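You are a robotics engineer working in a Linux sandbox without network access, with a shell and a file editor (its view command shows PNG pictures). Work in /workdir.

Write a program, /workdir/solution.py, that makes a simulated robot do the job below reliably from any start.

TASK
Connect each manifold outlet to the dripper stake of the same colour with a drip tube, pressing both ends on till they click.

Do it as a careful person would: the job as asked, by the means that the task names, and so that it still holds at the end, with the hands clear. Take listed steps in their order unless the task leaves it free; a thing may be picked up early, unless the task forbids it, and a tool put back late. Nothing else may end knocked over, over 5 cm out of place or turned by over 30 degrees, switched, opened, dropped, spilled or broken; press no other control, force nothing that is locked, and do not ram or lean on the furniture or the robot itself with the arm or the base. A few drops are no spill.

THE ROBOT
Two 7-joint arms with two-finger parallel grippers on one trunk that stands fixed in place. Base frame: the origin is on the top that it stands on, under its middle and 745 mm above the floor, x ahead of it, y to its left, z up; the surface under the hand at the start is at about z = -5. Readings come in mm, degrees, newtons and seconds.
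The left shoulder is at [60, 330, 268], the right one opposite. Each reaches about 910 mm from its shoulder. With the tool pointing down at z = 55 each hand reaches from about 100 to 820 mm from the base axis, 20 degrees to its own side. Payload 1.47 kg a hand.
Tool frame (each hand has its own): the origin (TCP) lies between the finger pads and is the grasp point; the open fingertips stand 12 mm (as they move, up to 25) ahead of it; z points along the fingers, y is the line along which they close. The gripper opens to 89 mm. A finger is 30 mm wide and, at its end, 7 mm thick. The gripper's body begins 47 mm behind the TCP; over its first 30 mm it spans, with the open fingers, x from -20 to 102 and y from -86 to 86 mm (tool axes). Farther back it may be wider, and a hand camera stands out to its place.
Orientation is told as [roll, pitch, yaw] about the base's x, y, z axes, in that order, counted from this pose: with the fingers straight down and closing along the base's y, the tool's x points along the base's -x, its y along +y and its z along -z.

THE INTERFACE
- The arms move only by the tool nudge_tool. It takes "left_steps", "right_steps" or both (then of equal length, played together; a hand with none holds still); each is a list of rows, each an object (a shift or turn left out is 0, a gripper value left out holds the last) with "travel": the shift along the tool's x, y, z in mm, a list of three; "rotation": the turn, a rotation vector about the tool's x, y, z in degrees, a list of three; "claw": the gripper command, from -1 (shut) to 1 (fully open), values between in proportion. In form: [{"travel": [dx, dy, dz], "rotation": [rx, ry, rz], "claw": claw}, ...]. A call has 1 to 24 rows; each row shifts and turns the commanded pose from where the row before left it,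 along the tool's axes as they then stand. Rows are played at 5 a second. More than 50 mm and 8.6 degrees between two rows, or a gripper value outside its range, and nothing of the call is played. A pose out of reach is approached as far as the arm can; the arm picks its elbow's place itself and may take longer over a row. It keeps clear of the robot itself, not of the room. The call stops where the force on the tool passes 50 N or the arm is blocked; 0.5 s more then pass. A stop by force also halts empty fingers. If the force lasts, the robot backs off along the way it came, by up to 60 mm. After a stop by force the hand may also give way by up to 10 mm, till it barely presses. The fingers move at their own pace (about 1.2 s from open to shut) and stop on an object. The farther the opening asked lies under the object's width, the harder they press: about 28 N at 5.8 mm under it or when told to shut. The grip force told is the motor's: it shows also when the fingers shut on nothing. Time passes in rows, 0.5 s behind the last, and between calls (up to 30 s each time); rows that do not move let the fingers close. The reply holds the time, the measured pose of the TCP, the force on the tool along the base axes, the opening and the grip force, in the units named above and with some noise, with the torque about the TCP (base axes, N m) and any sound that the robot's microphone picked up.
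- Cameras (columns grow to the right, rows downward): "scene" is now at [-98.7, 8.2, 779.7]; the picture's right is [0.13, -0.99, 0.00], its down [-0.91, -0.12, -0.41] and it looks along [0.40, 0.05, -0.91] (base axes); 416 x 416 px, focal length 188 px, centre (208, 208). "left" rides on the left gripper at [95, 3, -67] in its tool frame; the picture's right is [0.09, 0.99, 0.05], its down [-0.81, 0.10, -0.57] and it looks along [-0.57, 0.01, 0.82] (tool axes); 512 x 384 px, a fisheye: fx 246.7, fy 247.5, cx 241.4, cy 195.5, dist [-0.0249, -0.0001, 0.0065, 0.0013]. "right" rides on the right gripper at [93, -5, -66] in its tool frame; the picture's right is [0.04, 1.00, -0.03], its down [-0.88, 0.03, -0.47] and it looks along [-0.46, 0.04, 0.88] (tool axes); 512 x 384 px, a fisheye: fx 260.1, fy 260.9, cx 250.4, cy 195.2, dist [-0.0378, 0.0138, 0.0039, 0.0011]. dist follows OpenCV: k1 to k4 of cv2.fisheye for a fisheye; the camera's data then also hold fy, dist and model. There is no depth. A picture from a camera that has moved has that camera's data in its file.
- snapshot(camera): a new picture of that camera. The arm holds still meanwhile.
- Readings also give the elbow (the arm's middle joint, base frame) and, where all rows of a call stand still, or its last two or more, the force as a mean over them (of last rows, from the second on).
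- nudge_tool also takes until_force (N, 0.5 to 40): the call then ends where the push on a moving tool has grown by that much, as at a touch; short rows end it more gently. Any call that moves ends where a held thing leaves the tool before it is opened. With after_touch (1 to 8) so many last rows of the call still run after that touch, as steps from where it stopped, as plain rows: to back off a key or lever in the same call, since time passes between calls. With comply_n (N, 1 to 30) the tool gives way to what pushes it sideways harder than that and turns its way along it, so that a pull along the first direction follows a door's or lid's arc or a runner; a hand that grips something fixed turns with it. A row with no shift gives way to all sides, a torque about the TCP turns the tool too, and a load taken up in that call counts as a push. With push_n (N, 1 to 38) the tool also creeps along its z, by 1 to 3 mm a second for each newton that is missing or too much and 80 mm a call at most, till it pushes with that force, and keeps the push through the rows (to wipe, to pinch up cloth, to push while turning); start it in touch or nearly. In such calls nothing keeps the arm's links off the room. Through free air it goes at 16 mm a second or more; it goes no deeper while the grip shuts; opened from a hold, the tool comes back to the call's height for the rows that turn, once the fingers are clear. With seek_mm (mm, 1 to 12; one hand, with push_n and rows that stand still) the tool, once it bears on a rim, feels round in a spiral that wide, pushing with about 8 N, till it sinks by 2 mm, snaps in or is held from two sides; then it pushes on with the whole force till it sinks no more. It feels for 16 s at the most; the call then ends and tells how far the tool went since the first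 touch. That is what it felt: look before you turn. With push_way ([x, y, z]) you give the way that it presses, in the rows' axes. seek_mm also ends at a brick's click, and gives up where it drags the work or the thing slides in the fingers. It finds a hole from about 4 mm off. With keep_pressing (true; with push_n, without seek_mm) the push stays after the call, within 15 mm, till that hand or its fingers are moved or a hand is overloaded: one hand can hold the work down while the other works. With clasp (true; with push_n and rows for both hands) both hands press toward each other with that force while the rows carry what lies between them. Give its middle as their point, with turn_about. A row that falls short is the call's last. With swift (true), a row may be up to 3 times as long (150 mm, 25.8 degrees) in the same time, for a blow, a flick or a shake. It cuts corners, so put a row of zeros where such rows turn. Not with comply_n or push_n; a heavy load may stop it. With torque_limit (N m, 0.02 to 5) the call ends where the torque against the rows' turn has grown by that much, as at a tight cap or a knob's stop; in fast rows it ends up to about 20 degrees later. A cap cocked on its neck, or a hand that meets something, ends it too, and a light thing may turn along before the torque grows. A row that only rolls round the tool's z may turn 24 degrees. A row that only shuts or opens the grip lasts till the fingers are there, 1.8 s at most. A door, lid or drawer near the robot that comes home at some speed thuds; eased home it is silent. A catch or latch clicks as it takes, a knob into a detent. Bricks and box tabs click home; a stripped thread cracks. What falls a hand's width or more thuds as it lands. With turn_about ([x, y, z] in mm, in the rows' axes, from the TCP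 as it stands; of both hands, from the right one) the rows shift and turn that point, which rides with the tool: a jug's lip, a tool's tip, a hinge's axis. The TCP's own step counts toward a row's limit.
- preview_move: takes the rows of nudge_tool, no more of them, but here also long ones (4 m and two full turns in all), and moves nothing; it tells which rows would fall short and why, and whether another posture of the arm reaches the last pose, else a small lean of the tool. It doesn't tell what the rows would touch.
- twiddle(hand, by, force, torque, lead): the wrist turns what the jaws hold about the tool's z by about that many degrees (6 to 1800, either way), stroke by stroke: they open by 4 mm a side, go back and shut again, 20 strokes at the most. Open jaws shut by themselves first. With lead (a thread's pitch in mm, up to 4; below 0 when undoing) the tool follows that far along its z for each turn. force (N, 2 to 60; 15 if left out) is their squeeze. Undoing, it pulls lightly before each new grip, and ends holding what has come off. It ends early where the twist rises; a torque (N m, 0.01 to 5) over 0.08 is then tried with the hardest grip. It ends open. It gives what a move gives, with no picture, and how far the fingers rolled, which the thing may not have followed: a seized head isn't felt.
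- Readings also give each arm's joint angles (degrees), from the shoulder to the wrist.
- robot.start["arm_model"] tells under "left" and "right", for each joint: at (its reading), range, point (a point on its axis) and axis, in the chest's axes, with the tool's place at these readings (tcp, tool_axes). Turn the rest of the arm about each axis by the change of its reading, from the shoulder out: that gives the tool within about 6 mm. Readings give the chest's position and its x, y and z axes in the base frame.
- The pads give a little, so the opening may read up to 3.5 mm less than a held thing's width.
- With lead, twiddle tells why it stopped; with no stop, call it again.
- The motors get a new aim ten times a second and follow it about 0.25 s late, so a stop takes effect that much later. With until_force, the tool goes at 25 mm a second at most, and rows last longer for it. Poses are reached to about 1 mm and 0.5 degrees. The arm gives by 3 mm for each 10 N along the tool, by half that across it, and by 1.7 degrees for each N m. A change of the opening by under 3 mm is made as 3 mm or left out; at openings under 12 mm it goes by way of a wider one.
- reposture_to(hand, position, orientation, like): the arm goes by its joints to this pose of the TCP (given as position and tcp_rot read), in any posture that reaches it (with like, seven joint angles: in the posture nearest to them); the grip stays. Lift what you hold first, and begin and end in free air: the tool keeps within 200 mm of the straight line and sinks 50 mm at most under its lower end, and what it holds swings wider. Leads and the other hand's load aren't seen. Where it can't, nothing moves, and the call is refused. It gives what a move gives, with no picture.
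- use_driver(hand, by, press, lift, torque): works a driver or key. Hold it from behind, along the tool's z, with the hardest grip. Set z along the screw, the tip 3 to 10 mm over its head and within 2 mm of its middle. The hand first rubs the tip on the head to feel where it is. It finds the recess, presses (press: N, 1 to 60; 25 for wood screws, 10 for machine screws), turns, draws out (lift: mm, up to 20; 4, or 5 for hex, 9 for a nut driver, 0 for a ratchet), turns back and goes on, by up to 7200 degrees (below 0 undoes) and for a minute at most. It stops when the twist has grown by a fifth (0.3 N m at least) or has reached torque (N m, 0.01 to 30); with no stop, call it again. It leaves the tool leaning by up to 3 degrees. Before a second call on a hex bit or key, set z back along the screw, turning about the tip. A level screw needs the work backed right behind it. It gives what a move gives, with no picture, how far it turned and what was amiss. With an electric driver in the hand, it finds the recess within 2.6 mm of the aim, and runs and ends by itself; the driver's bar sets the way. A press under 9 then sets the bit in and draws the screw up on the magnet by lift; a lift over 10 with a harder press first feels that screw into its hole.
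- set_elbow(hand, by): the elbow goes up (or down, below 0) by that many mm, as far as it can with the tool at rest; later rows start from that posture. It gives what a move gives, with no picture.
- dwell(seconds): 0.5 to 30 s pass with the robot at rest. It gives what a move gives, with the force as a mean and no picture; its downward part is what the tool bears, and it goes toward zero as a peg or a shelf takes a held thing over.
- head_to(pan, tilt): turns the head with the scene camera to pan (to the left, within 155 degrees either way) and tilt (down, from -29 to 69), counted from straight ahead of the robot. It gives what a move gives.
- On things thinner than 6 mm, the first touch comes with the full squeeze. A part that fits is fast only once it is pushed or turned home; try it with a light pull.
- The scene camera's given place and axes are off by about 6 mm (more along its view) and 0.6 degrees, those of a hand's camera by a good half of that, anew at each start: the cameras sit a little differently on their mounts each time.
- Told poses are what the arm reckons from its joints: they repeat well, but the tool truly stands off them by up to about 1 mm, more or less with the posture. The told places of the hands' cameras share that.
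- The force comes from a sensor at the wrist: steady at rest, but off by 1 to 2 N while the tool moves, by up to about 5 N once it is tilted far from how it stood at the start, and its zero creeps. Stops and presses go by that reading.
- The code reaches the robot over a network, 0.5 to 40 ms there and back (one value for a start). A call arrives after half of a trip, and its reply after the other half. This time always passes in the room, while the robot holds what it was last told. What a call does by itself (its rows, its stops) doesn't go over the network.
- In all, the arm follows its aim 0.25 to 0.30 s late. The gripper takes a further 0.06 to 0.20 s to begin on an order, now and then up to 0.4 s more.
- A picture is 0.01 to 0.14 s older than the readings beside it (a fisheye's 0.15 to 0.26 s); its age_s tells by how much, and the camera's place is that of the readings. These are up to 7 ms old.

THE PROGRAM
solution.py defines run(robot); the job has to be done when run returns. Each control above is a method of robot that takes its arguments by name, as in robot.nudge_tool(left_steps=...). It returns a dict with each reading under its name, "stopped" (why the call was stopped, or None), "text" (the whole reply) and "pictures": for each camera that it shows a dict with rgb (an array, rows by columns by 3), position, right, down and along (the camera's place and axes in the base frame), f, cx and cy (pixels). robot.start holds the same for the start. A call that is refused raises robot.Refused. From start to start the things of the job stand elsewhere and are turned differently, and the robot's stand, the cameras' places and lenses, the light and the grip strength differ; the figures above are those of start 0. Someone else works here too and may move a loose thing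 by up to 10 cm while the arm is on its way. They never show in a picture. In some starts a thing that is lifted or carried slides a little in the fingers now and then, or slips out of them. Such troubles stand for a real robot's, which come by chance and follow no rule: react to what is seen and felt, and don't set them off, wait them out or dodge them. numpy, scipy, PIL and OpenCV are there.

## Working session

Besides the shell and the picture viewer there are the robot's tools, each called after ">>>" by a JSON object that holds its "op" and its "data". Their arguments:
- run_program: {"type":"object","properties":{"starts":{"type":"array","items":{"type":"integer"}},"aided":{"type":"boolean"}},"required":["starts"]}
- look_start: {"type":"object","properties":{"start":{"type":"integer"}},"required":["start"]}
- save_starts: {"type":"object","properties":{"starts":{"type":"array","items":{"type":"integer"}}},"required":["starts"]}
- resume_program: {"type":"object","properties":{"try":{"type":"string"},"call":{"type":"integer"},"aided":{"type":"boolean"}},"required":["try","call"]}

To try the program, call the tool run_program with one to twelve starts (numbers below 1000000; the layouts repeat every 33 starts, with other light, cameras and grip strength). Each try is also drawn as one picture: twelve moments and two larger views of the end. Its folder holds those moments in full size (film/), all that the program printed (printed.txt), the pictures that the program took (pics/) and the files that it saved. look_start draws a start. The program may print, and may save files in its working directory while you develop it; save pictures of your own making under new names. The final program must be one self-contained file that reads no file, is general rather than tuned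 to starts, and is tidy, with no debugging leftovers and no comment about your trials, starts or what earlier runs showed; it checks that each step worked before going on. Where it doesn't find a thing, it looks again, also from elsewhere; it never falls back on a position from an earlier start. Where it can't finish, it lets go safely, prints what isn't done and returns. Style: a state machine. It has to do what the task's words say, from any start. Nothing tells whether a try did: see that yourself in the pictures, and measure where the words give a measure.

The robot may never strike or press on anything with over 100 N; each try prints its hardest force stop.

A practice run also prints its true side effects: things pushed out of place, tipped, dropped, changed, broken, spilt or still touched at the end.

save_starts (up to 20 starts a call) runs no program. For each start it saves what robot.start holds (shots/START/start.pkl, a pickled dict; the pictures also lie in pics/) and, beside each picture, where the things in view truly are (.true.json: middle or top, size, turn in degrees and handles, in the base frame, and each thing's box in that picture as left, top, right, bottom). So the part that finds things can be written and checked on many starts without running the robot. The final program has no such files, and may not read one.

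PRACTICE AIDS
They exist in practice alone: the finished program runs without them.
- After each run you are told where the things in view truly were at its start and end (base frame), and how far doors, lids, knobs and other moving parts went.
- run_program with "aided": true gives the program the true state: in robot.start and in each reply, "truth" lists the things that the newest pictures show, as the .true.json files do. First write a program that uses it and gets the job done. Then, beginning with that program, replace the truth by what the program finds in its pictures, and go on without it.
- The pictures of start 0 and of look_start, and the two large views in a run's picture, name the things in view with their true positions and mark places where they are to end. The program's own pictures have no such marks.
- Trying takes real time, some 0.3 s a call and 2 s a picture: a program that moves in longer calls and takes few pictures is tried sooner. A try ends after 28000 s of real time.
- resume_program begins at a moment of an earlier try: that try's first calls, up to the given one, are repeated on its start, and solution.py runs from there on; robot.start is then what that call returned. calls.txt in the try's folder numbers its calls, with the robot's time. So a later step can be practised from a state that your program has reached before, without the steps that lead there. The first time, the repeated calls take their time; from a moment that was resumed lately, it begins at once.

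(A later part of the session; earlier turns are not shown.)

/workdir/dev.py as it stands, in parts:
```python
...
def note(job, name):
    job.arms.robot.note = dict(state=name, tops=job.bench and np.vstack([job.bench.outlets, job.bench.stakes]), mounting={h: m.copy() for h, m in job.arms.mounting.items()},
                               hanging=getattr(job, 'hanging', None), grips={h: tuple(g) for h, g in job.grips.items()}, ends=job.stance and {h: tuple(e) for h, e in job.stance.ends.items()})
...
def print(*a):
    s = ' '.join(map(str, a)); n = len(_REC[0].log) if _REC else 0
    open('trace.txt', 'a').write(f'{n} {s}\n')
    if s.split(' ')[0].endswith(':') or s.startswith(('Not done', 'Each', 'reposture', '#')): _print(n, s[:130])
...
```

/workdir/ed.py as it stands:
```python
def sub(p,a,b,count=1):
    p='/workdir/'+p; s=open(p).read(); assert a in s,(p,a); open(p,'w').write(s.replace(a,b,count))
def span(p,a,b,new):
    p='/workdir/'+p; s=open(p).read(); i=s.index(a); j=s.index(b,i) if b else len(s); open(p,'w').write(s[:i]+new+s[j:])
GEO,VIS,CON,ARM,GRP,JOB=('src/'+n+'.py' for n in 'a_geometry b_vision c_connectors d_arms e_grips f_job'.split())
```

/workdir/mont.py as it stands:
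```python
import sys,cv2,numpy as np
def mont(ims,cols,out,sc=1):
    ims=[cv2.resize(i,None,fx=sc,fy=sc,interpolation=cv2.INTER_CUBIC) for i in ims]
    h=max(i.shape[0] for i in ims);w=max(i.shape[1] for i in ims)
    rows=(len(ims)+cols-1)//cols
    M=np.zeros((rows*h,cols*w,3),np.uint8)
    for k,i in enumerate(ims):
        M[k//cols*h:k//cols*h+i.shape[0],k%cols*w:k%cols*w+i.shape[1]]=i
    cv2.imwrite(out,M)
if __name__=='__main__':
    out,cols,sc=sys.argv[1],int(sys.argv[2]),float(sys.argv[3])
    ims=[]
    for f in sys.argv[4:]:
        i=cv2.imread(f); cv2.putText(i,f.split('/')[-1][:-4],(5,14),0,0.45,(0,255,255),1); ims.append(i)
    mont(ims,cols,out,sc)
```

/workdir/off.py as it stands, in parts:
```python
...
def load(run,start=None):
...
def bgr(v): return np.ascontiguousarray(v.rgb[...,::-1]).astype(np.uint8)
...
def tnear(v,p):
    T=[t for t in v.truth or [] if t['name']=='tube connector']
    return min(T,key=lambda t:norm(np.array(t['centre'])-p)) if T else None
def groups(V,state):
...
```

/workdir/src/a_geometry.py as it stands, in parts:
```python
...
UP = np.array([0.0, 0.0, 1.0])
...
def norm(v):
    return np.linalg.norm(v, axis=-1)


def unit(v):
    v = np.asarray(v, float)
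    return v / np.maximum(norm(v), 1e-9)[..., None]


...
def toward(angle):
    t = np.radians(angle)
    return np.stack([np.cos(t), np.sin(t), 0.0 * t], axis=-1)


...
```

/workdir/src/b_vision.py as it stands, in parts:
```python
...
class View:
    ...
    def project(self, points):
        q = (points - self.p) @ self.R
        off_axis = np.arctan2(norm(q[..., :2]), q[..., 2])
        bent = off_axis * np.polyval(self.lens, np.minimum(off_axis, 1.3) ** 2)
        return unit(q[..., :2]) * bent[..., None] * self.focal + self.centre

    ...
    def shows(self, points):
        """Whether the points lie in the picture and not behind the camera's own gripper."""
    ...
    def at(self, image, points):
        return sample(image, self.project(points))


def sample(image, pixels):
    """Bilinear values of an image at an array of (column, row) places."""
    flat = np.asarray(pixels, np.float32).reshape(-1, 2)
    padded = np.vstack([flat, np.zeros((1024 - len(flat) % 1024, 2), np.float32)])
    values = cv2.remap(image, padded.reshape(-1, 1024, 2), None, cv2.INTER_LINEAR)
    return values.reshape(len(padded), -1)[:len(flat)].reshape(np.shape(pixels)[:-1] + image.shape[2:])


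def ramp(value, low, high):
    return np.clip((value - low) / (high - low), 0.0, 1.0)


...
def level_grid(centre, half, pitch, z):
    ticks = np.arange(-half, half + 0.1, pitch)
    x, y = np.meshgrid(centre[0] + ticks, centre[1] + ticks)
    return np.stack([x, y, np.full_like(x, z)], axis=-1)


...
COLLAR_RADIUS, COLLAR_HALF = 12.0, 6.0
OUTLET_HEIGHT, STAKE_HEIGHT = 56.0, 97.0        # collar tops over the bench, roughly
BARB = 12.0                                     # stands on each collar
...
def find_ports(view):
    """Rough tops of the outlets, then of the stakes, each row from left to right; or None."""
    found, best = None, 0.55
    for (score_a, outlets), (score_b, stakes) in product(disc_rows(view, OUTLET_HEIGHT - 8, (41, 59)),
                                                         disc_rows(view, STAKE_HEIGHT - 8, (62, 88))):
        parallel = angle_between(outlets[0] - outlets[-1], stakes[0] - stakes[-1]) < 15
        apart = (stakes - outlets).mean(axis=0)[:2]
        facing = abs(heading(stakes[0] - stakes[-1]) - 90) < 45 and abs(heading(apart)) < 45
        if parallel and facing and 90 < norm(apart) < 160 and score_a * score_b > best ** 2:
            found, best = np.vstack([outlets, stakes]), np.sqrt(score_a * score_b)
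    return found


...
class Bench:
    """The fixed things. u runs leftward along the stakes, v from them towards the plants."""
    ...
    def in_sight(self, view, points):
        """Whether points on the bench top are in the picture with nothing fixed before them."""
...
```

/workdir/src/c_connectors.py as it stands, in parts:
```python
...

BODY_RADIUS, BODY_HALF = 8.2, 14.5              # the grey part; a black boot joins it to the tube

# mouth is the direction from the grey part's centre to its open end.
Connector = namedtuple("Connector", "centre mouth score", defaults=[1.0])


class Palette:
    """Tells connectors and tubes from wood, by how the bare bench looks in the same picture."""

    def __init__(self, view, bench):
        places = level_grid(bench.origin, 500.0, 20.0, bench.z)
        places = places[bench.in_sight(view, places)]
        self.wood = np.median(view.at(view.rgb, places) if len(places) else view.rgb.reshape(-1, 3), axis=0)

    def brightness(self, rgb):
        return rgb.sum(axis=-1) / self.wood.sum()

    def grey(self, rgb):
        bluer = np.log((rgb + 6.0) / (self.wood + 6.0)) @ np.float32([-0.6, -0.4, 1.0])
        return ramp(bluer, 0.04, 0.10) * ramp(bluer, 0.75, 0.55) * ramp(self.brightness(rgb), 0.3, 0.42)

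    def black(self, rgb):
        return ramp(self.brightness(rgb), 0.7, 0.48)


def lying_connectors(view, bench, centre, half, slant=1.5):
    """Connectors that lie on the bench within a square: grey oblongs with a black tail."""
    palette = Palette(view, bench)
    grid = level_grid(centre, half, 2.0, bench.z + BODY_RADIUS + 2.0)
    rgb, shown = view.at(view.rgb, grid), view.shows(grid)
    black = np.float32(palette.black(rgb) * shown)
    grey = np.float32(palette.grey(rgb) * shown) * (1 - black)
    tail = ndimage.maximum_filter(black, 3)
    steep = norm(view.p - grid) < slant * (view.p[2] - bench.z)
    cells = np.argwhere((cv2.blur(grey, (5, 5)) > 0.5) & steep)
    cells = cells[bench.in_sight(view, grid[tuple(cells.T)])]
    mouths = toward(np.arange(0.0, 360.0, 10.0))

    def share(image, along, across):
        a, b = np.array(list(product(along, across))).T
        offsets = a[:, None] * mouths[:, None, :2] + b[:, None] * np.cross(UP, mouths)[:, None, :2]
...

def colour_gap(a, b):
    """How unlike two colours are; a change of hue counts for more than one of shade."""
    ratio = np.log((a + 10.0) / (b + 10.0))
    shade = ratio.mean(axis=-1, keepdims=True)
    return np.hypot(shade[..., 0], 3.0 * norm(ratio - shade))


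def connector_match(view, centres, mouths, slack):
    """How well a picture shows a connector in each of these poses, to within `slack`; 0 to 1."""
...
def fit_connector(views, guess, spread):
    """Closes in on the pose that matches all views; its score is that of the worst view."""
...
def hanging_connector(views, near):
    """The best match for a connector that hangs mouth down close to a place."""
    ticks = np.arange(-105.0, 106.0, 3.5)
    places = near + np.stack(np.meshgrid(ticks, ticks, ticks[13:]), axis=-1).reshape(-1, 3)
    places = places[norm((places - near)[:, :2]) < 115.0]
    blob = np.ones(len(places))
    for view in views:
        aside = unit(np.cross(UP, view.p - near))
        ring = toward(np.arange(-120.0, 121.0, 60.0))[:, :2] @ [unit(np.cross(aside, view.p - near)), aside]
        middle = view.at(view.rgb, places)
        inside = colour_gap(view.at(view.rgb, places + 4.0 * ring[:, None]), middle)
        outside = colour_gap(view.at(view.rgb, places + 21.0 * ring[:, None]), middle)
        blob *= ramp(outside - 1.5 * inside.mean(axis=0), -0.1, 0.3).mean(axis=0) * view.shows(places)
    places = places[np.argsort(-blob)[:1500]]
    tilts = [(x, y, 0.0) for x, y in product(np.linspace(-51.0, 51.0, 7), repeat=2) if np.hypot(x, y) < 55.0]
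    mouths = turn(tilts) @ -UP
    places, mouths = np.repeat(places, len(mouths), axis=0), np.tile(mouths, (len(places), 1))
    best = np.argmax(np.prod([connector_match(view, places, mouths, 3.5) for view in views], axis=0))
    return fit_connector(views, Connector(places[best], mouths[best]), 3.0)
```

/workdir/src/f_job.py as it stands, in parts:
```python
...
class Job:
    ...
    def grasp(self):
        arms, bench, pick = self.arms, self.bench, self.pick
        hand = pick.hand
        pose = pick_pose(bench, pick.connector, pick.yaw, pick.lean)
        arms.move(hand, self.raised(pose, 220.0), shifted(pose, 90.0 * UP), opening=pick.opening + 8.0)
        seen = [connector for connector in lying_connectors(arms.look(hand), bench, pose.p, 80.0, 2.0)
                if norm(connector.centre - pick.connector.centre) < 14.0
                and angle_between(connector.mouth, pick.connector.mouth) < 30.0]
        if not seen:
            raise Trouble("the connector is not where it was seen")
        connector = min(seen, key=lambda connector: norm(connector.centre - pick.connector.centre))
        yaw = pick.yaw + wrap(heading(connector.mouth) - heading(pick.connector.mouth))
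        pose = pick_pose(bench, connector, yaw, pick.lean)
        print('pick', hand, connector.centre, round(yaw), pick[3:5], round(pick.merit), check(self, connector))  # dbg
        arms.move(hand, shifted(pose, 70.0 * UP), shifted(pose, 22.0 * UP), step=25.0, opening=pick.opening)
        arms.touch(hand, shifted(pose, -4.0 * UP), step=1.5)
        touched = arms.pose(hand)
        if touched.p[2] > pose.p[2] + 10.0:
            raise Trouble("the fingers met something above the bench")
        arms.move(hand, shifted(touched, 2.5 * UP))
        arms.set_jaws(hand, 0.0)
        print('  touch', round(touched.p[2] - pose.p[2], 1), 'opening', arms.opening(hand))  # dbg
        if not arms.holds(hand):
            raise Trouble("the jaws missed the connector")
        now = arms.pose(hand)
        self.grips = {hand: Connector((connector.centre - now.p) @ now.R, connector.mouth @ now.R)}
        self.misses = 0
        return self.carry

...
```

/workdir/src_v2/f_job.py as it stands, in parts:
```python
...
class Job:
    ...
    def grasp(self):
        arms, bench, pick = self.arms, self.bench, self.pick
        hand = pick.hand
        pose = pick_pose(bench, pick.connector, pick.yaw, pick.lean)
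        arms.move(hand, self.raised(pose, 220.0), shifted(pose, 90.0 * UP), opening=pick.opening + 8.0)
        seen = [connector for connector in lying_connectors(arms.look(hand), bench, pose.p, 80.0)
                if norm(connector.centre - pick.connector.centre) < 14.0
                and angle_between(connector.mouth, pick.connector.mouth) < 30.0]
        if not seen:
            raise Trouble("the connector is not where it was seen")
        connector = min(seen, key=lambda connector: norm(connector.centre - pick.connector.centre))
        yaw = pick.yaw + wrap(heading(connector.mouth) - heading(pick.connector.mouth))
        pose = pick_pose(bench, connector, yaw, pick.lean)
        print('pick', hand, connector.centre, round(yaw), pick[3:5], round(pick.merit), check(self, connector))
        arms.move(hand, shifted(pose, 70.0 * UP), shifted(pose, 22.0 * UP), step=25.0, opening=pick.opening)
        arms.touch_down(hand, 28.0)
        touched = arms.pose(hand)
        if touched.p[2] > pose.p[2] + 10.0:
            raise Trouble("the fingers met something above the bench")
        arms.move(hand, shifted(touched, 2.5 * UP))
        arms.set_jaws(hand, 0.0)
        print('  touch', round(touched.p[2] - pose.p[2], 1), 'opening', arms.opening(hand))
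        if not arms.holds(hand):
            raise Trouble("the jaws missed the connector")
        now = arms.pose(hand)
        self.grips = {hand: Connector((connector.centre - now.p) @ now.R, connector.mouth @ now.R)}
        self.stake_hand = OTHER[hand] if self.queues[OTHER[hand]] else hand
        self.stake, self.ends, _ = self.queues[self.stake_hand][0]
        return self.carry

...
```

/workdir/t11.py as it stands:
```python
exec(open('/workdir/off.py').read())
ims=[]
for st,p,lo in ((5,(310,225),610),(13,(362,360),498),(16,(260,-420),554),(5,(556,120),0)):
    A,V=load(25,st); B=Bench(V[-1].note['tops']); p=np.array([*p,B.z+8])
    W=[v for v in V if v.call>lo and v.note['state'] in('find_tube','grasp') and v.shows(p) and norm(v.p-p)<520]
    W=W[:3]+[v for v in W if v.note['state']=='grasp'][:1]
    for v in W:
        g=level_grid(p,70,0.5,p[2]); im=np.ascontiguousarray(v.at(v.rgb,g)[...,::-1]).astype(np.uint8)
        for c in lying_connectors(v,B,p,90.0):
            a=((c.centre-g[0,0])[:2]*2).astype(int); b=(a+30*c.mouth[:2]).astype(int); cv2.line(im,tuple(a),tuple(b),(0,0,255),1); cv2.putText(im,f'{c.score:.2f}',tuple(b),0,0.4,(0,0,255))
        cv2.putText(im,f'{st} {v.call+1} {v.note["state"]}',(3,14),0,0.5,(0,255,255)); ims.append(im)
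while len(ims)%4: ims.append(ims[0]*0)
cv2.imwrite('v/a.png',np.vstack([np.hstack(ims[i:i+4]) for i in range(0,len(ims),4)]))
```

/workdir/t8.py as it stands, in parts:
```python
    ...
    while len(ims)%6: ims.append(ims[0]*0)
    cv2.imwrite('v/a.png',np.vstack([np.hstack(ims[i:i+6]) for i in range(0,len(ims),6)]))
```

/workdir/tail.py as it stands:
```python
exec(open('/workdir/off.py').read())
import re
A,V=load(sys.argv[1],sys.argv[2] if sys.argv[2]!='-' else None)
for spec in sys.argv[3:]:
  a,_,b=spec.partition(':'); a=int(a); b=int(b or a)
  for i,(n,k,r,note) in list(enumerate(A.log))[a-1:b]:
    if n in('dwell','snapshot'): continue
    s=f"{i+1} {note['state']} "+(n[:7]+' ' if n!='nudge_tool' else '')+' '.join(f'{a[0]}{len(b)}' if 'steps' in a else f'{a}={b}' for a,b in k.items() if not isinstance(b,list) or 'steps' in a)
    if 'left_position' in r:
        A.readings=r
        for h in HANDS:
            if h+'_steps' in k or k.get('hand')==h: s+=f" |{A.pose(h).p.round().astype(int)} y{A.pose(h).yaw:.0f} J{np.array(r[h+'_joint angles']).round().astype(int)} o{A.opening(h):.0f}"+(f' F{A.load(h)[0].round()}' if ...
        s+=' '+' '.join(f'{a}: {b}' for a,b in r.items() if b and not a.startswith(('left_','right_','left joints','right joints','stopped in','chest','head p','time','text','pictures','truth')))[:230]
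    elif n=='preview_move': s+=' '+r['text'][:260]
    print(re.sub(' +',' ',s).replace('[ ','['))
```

View /workdir/v/a.png

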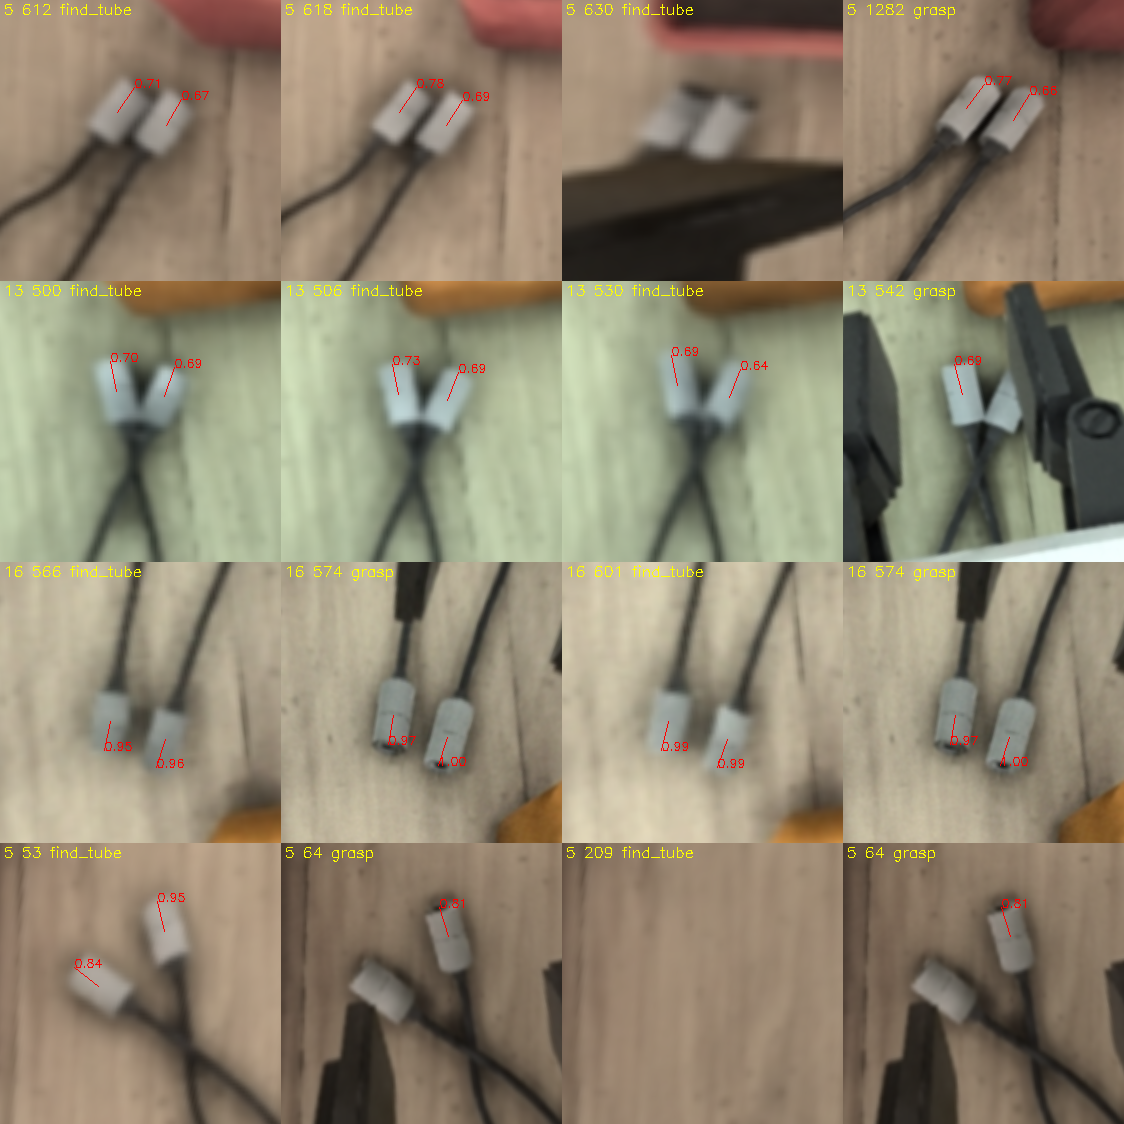

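```bash
cd /workdir && cat > t12.py <<'E'
exec(open('/workdir/off.py').read())
ims=[]
for spec in sys.argv[2:]:
    st,call,n=map(int,spec.split(':'))
    A,V=load(sys.argv[1],st); G=[g for g in groups(V,'take') if g[0].call<call<=g[-1].call+1][0]
    c=hanging_connector(G[:2],G[0].note['hanging'])
    for v in G[:n]:
        im=bgr(v); p=v.project(c.centre).astype(int); cv2.circle(im,tuple(p),22,(0,0,255),1); cv2.line(im,tuple(p),tuple(v.project(c.centre+25*c.mouth).astype(int)),(0,0,255),1)
        im=im[30:350,96:416][::-1,::-1].copy(); cv2.putText(im,f'{st} {v.call+1} {v.hand} {c.score:.2f}',(3,14),0,0.5,(0,255,255)); ims.append(im)
    t=tnear(G[1],c.centre); print(spec,c.centre-4*c.mouth-t['centre'],t.get('tilt'),np.array(t['centre'])-G[0].note['hanging'])
while len(ims)%4: ims.append(ims[0]*0)
cv2.imwrite('v/a.png',np.vstack([np.hstack(ims[i:i+4]) for i in range(0,len(ims),4)]))
E
python3 t12.py 25 0:495:2 2:318:2 5:79:2 5:112:2 5:475:4
```

```text
0:495:2 [-9.1 21.1 18.1] 22 [10.7 10.9 -6.2]
2:318:2 [-45.2  50.1  68.4] 36 [-12.5   8.1  15.1]
5:79:2 [ -58.7  -81.3 -112.2] 63 [ 32.6  54.1 175.8]
5:112:2 [-73.3 -43.9 -66.1] 40 [ 59.6   8.1 131.8]
5:475:4 [-0.1  0.   1.6] 10 [-43.6 -18.    8.8]
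```

View /workdir/v/a.png

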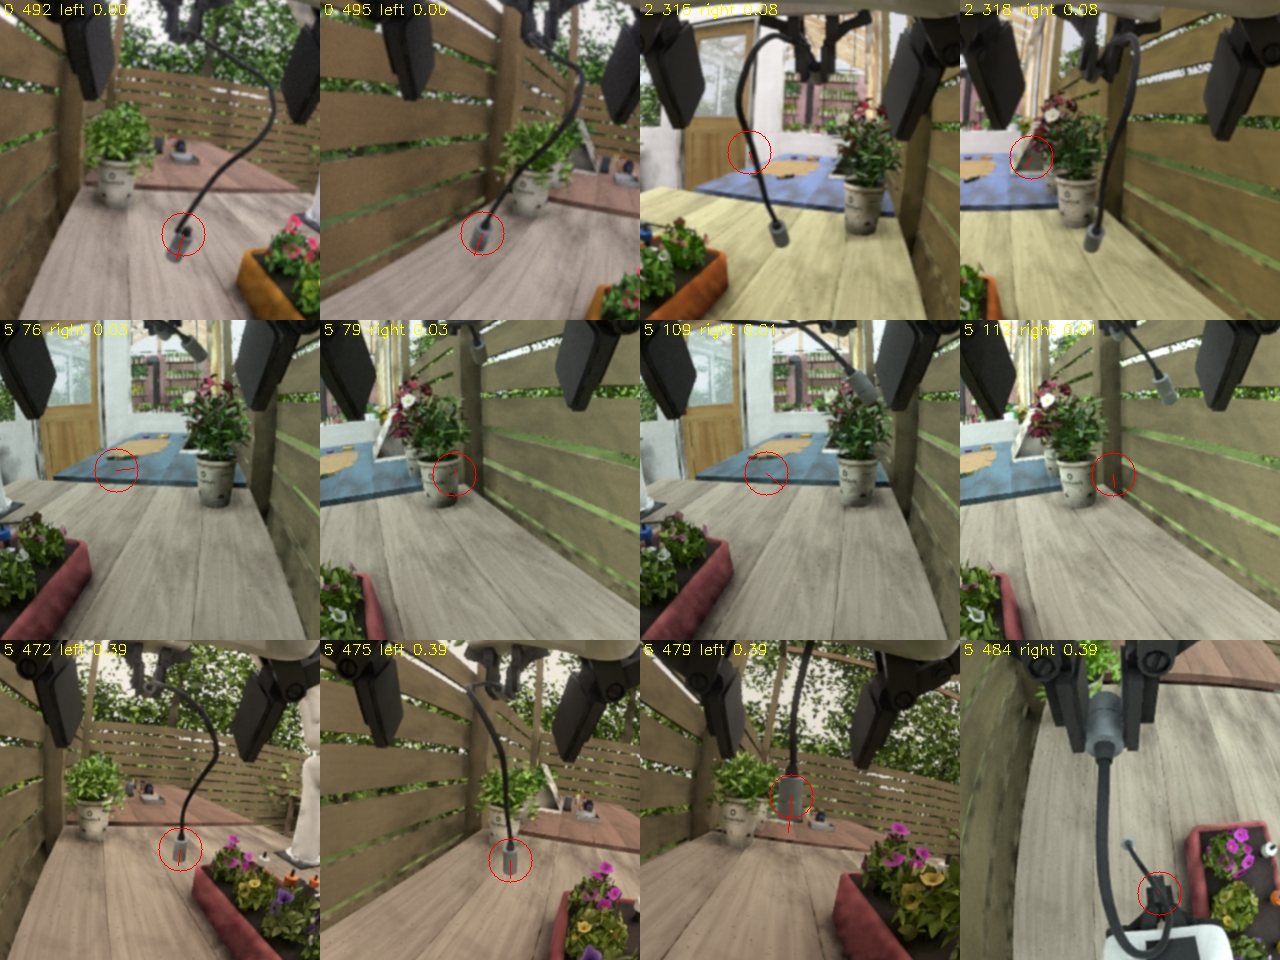

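```bash
cd /workdir && python3 - <<'E'
exec(open('off.py').read())
for st in (0,2,5,13,16):
    A,V=load(25,st); out=[]
    for G in groups(V,'take'):
        h=G[0].note['hanging']; P=[np.array(tnear(v,h)['centre']) for v in G[:3]]
        out.append(f"{G[1].call+1}:"+'/'.join(f'{norm(a-b):.0f}' for a,b in zip(P,P[1:])))
    print(st,*out)
E
python3 tail.py 25 2 308:318 | cut -c1-120; python3 tail.py 25 16 168:176 | cut -c1-160; grep -h "back \|plan" runs/025_start{0,2,13,16}/trace.txt | cut -d' ' -f2- | sed 's/back //' | awk '/plan/{if(NF==6)printf "\n%s",$0; next}{printf " |%s",$0}'
```

```text
0 79:0/1 102:1/0 181:0/0 206:0/1 287:0/0 310:0/1 386:0/0 409:1/0 495:24 512:0/0 536:0/0
2 79:0/0 102:1/0 180:0/0 204:1/1 296:0/0 318:0 335:0/0 359:2/0 464:0/0 488:0/0 585:0/1 609:1/1
5 79:0 96:0 112:0 129:1/1 153:0/0 230:0/1 255:0/1 340:0/1 364:0/1 388:0/0 475:0/1 503:0/1 530:0/1 554:0/0
13 78:0/0 101:1/0 182:0/0 207:1/0 302:0/1 327:0/2 415:0/0 440:0/1 1152:0/0 1177:0/0 1201:0/1
16 90:0/0 115:0/0 199:0/0 222:0/1 307:1/0 329:0/0 352:0/1 445:0/0 470:0/0 493:1/1 623:0/0 648:0/1 671:0/0
308 let_go r1 |[502 -181 352] y262 J[4 6 24 89 -17 96 126] o60 
309 let_go r2 |[492 -243 377] y262 J[0 0 20 93 -15 96 118] o60 
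310 hold_out r4 |[485 -136 311] y262 J[3 -2 22 106 1 76 122] o60 
311 hold_out preview l3 every row is in reach
312 hold_out l12 |[550 168 318] y82 J[12 14 20 87 -28 91 117] o16 
313 take r7 |[549 0 260] y274 J[0 14 22 106 47 55 82] o88 
316 take r5 |[483 16 261] y238 J[9 -7 31 133 62 18 108] o88 
168 release preview r2 every row is in reach
169 release r9 |[148 -137 196] y-236 J[38 -24 51 144 -12 90 -40] o32 
170 release r12 until_force=4.0 |[148 -138 253] y-236 J[40 -30 46 139 -12 98 -46] o32 
171 release r2 |[148 -137 319] y-236 J[40 -33 44 131 -14 107 -53] o32 
172 release r1 |[148 -137 318] y-236 J[40 -33 44 131 -14 107 -53] o32 
173 release r22 |[390 -508 318] y-0 J[-5 -30 -21 131 -6 68 -22] o32 
174 release repostu hand=right |[390 -508 318] y0 J[-34 -27 2 130 7 69 -34] o32 
175 release l1 |[310 -111 318] y-258 J[36 -21 22 138 57 24 116] o32 
176 release repostu hand=left |[390 193 318] y0 J[35 -32 -8 134 -10 69 31] o32 

plan 2l+108+190/4+0 1l+108+210/1+2 0l+108+170/-19+0 3r-108-170/-7+0 4r-102-190/-14+0 |left 160 46 |right 160 30 |left 160 43 |right 160 28 |left 160 49 |right 160 28 |right 160 47 |left 45 55 |left 160 45 |right 160 42 |left 160 48
plan 3l+108+190/15+0 2l+108+190/4+0 1l+102+210/6+2 0l+108+170/-17+0 4r-68-190/15+0 |left 160 45 |right 160 28 |left 160 46 |right 45 47 |right 160 45 |left 160 49 |right 160 26 |left 160 46 |right 160 9 |right 160 45 |left 160 28
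plan 1l+108+230/13+0 2r-108-150/12+0 0l+108+190/-16+0 3r-108-190/-7+0 4r-102-170/-14+0 |left 160 50 |right 160 45 |right 160 50 |left 160 27 |left 160 48 |right 160 26 |right 160 45 |left 160 45 |right 160 10 |left 160 55 |right 160 10 |left 160 18 |left 160 10 |right 160 10 |right 160 10 |left 160 10 |left 160 10 |right 160 10 |right 160 10 |left 160 10 |right 160 10 |left 160 10 |right 160 10 |left 160 32 |right 160 10 |left 160 55 |right 160 10 |left 160 45 |right 160 48 |left 160 27
plan 3l+108+130/31+0 2l+108+170/4+0 4r-102-230/2+0 1l+108+190/-7+0 0l+108+170/-18+0 |left 160 47 |right 160 48 |left 160 42 |right 160 28 |right 160 43 |left 160 45 |left 160 46 |right 160 45 |left 160 10 |right 160 0 |left 160 48 |right 160 50
```

```bash
cd /workdir && grep -h "seat " runs/025_start{0,2,5,13,16}/trace.txt | sed 's/\[ */[/; s/ *\]/]/; s/  */ /g' | cut -d' ' -f4- | tr '\n' '|'; echo; grep -h "press " runs/025_start{0,2,5,13,16}/trace.txt | python3 -c "
import sys
o=[]
for l in sys.stdin:
    w=l.split()[3:]; k=w.index('snap') if 'snap' in w else len(w)
    o.append(f\"{k}:{max([float(x.split('/')[0]) for x in w[:k]] or [0]):.0f}\")
print(*o)"
```

```text
11.2 7.4 [-0.5 1.1] 8 |11.9 7.9 [0.8 -0.7] 7 |11.7 5.8 [0.9 0.] 10 |10.2 6.2 [-0.4 0.2] 10 |11.6 5.3 [-2.3 0.5] 6 |12.0 6.7 [0.3 -1.6] 7 |12.2 6.9 [-1. 0.3] 9 |12.1 6.8 [-0.7 0.8] 17 |12.0 7.0 [-0.2 0.5] 9 |10.8 5.3 [0.5 0.2] 9 |9.5 5.2 [-0.8 0.4] 12 |12.2 7.5 [-3.6 -0.2] 6 |8.0 5.0 [-2.5 -0.3] 9 |10.9 7.0 [-1.2 0.] 10 |8.6 4.8 [1.2 -1.5] 14 |10.9 7.2 [-2. 0.5] 9 |7.2 7.2 [-1.1 0.4] 0 |11.6 6.7 [-2.2 -2.3] 10 |9.0 4.3 [0.9 -0.5] 8 |9.3 6.9 [-0.8 -1.] 6 |10.2 4.7 [1. -0.7] 16 |10.1 7.6 [0.1 -0.6] 8 |9.0 4.2 [-3.2 1.7] 10 |10.0 6.2 [0.5 -1.1] 7 |8.5 5.1 [-0.8 -0.7] 10 |9.1 6.0 [-1.7 0.6] 9 |10.1 5.4 [-0.1 -1.] 13 |8.0 5.3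 [-0.6 -0.3] 7 |8.2 5.3 [-0.2 -0.7] 7 |7.4 7.4 [-1.4 0.5] 0 |12.4 7.1 [1.3 1.2] 3 |10.5 6.6 [2.1 0.5] 14 |11.2 7.2 [0.2 1.4] 7 |7.4 7.4 [-0.9 0.2] 0 |8.2 4.6 [-0.6 0.3] 8 |7.9 4.5 [0.5 0.4] 15 |11.6 6.9 [-0.3 -0.1] 8 |7.9 3.7 [-1.3 0.2] 9 |10.0 6.1 [0.1 -0.6] 8 |11.4 6.3 [-0.3 0.8] 8 |11.0 7.1 [-1.5 0.7] 8 |12.4 7.0 [0.1 1.2] 11 |9.8 5.7 [-0.8 0.4] 10 |10.4 5.4 [-2.2 -0.8] 10 |12.5 7.0 [-2.7 0.6] 10 |10.8 5.1 [0.5 0.7] 6 |10.6 5.9 [-0.3 -0.4] 11 |12.4 6.4 [-1.8 0.8] 5 |
4:18 7:34 4:20 5:21 4:19 3:16 5:24 4:27 4:22 4:18 5:25 5:30 4:18 4:22 4:21 4:20 6:25 4:22 5:24 4:22 4:17 4:19 4:17 4:16 6:28 4:23 5:27 4:16 5:25 6:18 4:23 7:28 4:21 5:19 4:18 6:28 4:24 5:24 7:23 4:25 5:16 4:24 6:25 5:24 7:26 3:15 6:25 3:16
```

```bash
cd /workdir && python3 - <<'E'
exec(open('ed.py').read())
sub(VIS,"OUTLET_HEIGHT, STAKE_HEIGHT = 56.0, 97.0 ","OUTLET_HEIGHT, STAKE_HEIGHT = 54.0, 95.0 ")
sub(VIS,"OUTLET_HEIGHT - 8,","OUTLET_HEIGHT - 6,"); sub(VIS,"STAKE_HEIGHT - 8,","STAKE_HEIGHT - 6,")
span(CON,"BODY_RADIUS, BODY_HALF =","def colour_gap",'''BODY_RADIUS, BODY_HALF = 8.2, 14.5              # the grey part; a black boot joins it to the tube
TUBE_RADIUS = 2.8

# mouth is the direction from the grey part's centre to its open end. With the tube's radius,
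# this stands for a stretch of tube, and mouth points to its nearer end.
Connector = namedtuple("Connector", "centre mouth score radius", defaults=[1.0, BODY_RADIUS])


class Palette:
    """Tells connectors and tubes from wood, by how the bare bench looks in the same picture."""

    def __init__(self, view, bench):
        places = level_grid(bench.origin, 500.0, 20.0, bench.z)
        places = places[bench.in_sight(view, places)]
        self.wood = np.median(view.at(view.rgb, places) if len(places) else view.rgb.reshape(-1, 3), axis=0)

    def brightness(self, rgb):
        return rgb.sum(axis=-1) / self.wood.sum()

    def grey(self, rgb):
        bluer = np.log((rgb + 6.0) / (self.wood + 6.0)) @ np.float32([-0.6, -0.4, 1.0])
        return ramp(bluer, 0.04, 0.10) * ramp(bluer, 0.75, 0.55) * ramp(self.brightness(rgb), 0.3, 0.42)

    def black(self, rgb):
        return ramp(self.brightness(rgb), 0.7, 0.48)


class TopView:
    """A square of the bench as if seen from above, searched for lying things of a given radius."""

    HEADINGS = toward(np.arange(0.0, 360.0, 10.0))

    def __init__(self, view, bench, centre, half, radius):
        palette = Palette(view, bench)
        self.radius, self.grid = radius, level_grid(centre, half, 2.0, bench.z + radius)
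        rgb, self.shown = view.at(view.rgb, self.grid), view.shows(self.grid)
        self.black = np.float32(palette.black(rgb) * self.shown)
        self.grey = np.float32(palette.grey(rgb) * self.shown) * (1 - self.black)
        likely = cv2.blur(self.grey, (5, 5)) if radius == BODY_RADIUS else self.black
        steep = norm(view.p - self.grid) < 1.3 * (view.p[2] - bench.z) + 90.0
        cells = np.argwhere((likely > 0.5) & steep)
        self.cells = cells[bench.in_sight(view, self.grid[tuple(cells.T)])]

    def share(self, image, along, across):
        """For each likely cell and each heading, the image's mean at these offsets."""
        a, b = np.array(list(product(along, across))).T
        offsets = a[:, None] * self.HEADINGS[:, None] + b[:, None] * np.cross(UP, self.HEADINGS)[:, None]
        return sample(image, self.cells[:, None, None, ::-1] + offsets[..., :2] / 2.0).mean(axis=-1)

    def flanks(self, image, along, across):
        left, right = self.share(image, along, [across]), self.share(image, along, [-across])
        return 0.7 * np.minimum(left, right) + 0.3 * np.maximum(left, right)

    def peaks(self, score):
        places, best, found = self.grid[tuple(self.cells.T)], score.max(axis=1), []
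        for i in np.argsort(-best)[:np.sum(best > 0.55)]:
            if all(norm(places[i] - other.centre) > 14.0 for other in found):
                near = norm(places - places[i]) < 7.0
                alike = self.HEADINGS @ self.HEADINGS[np.argmax(score[i])] > 0.5
                weight = np.maximum(score[near] - 0.8 * best[i], 0.0) * alike
                place = np.average(places[near], axis=0, weights=weight.sum(axis=1))
                found.append(Connector(place, unit(weight.sum(axis=0) @ self.HEADINGS), best[i], self.radius))
        return found


def lying_connectors(view, bench, centre, half):
    """Connectors that lie on the bench within a square: grey oblongs with a black tail."""
    top = TopView(view, bench, centre, half, BODY_RADIUS)
    score = top.share(top.grey, (-12, -6, 0, 6, 12), (-5.5, 0, 5.5)) ** 2
    score *= (1 - top.flanks(top.grey, (-10, 0, 10), 14)) * (1 - 0.7 * top.share(top.grey, (21,), (-4, 4)))
    score *= top.share(ndimage.maximum_filter(top.black, 3), (-19, -24, -29, -34), (0,))
    return top.peaks(score * (1 - top.flanks(top.black + top.grey, (-24, -32, -40), 11)))


def lying_stretches(view, bench, centre, half):
    """Stretches of tube that lie on the bench within a square: black lines with bare wood beside them."""
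    top = TopView(view, bench, centre, half, TUBE_RADIUS)
    taken = ndimage.maximum_filter(top.black + ~top.shown, 3)
    bare = 1 - top.share(taken, (-16, -8, 0, 8, 16), (-22, -16, -10, 10, 16, 22))
    return top.peaks(top.share(top.black, (-16, -8, 0, 8, 16), (0,)) * bare ** 6)


def stretches_near(view, bench, connector):
    """Free stretches of tube a little way from a connector."""
    return [stretch._replace(mouth=stretch.mouth * np.sign(stretch.mouth @ (connector.centre - stretch.centre)))
            for stretch in lying_stretches(view, bench, connector.centre - 60.0 * connector.mouth, 64.0)
            if 40.0 < norm(stretch.centre - connector.centre) < 100.0]


''')
span(CON,"    best = np.argmax(np.prod([connector_match(view, places, mouths, 3.5)",None,'''    match, fits = np.prod([connector_match(view, places, mouths, 3.5) for view in views], axis=0), []
    while len(fits) < 5 and all(fit.score < 0.25 for fit in fits):
        best = np.argmax(match)
        fits.append(fit_connector(views, Connector(places[best], mouths[best]), 3.0))
        match[norm(places - places[best]) < 12.0] = 0.0
    return max(fits, key=lambda fit: fit.score)


''')
sub(JOB,"pose.p, 80.0, 2.0)","pose.p, 80.0)")
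sub('t11.py',"lying_connectors(v,B,p,90.0):","[x for c in lying_connectors(v,B,p,90.0) for x in [c]+stretches_near(v,B,c)]:")
sub('t11.py',"level_grid(p,70,0.5,p[2])","level_grid(p,120,1,p[2]-5)")
sub('t11.py',"[:2]*2).astype(int); b=(a+30*","[:2]).astype(int); b=(a+10*")
sub('t11.py',"; cv2.putText(im,f'{c.score:.2f}',tuple(b),0,0.4,(0,0,255))","; cv2.circle(im,tuple(a),2,(0,255,0))")
sub('t11.py',"W=W[:3]+","W=W[:2]+"); sub('t11.py',"%4","%6"); sub('t11.py',"i+4]) for i in range(0,len(ims),4)","i+6]) for i in range(0,len(ims),6)")
E
python3 t11.py; cat > t13.py <<'E'
exec(open('/workdir/off.py').read())
for st in (0,2,5,13,16):
    A,V=load(25,st); B=Bench(V[-1].note['tops']); tops=np.vstack([B.outlets,B.stakes]); on=np.zeros(10,bool); R={0:[],1:[]}; last=-1
    J=[(int(l.split()[0]),int(l.split()[3])) for l in open(A.dir+'/trace.txt') if '# joined' in l]
    for G in groups(V,'find_tube'):
        for n,s in J:
            if n<=G[0].call: on[5+s]=on[[2,0,1,4,3][s]]=True
        if on.sum()==last: continue
        last=on.sum(); S=[]
        for v in G[:2]:
            P=tops[:,None]+np.array([14,19,24,29.])[:,None]*UP; S.append((Palette(v,B).grey(v.at(v.rgb,P))*v.shows(P)).mean(1))
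        for i,s in enumerate(np.max(S,0)): R[int(on[i])].append((round(float(s),2),i))
    print(st,'bare',sorted(R[0])[-5:],'on',sorted(R[1])[:5])
    print('   ',*(f'{hanging_connector(G[:2],G[0].note["hanging"]).score:.2f}' for G in groups(V,'take')))
E
python3 t13.py
```

```text
0 bare [(0.07, 2), (0.11, 2), (0.15, 2), (0.15, 3), (0.24, 3)] on [(0.75, 5), (0.8, 5), (0.9, 4), (0.92, 7), (0.94, 7)]
    0.39 0.31 0.55 0.45 0.47 0.40 0.44 0.54 0.06 0.42 0.64
2 bare [(0.04, 0), (0.04, 2), (0.11, 0), (0.13, 2), (0.56, 3)] on [(0.75, 4), (0.75, 4), (0.75, 5), (0.75, 7), (0.77, 7)]
    0.30 0.60 0.28 0.44 0.40 0.18 0.19 0.46 0.27 0.37 0.40 0.35
5 bare [(0.53, 9), (0.55, 9), (0.56, 9), (0.94, 0), (1.0, 0)] on [(0.75, 5), (0.75, 5), (0.88, 7), (0.9, 7), (0.91, 7)]
    0.07 0.07 0.07 0.37 0.37 0.37 0.43 0.42 0.41 0.22 0.39 0.43 0.32 0.13
13 bare [(0.05, 2), (0.12, 2), (0.18, 5), (0.18, 5), (0.22, 5)] on [(0.75, 0), (0.75, 4), (0.75, 6), (0.75, 6), (0.75, 6)]
    0.46 0.39 0.32 0.30 0.26 0.31 0.34 0.42 0.39 0.25 0.46
16 bare [(0.05, 2), (0.07, 2), (0.1, 5), (0.25, 5), (0.25, 5)] on [(0.75, 4), (0.75, 6), (1.0, 0), (1.0, 1), (1.0, 1)]
    0.47 0.55 0.45 0.51 0.32 0.53 0.22 0.57 0.28 0.49 0.49 0.29 0.50
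```

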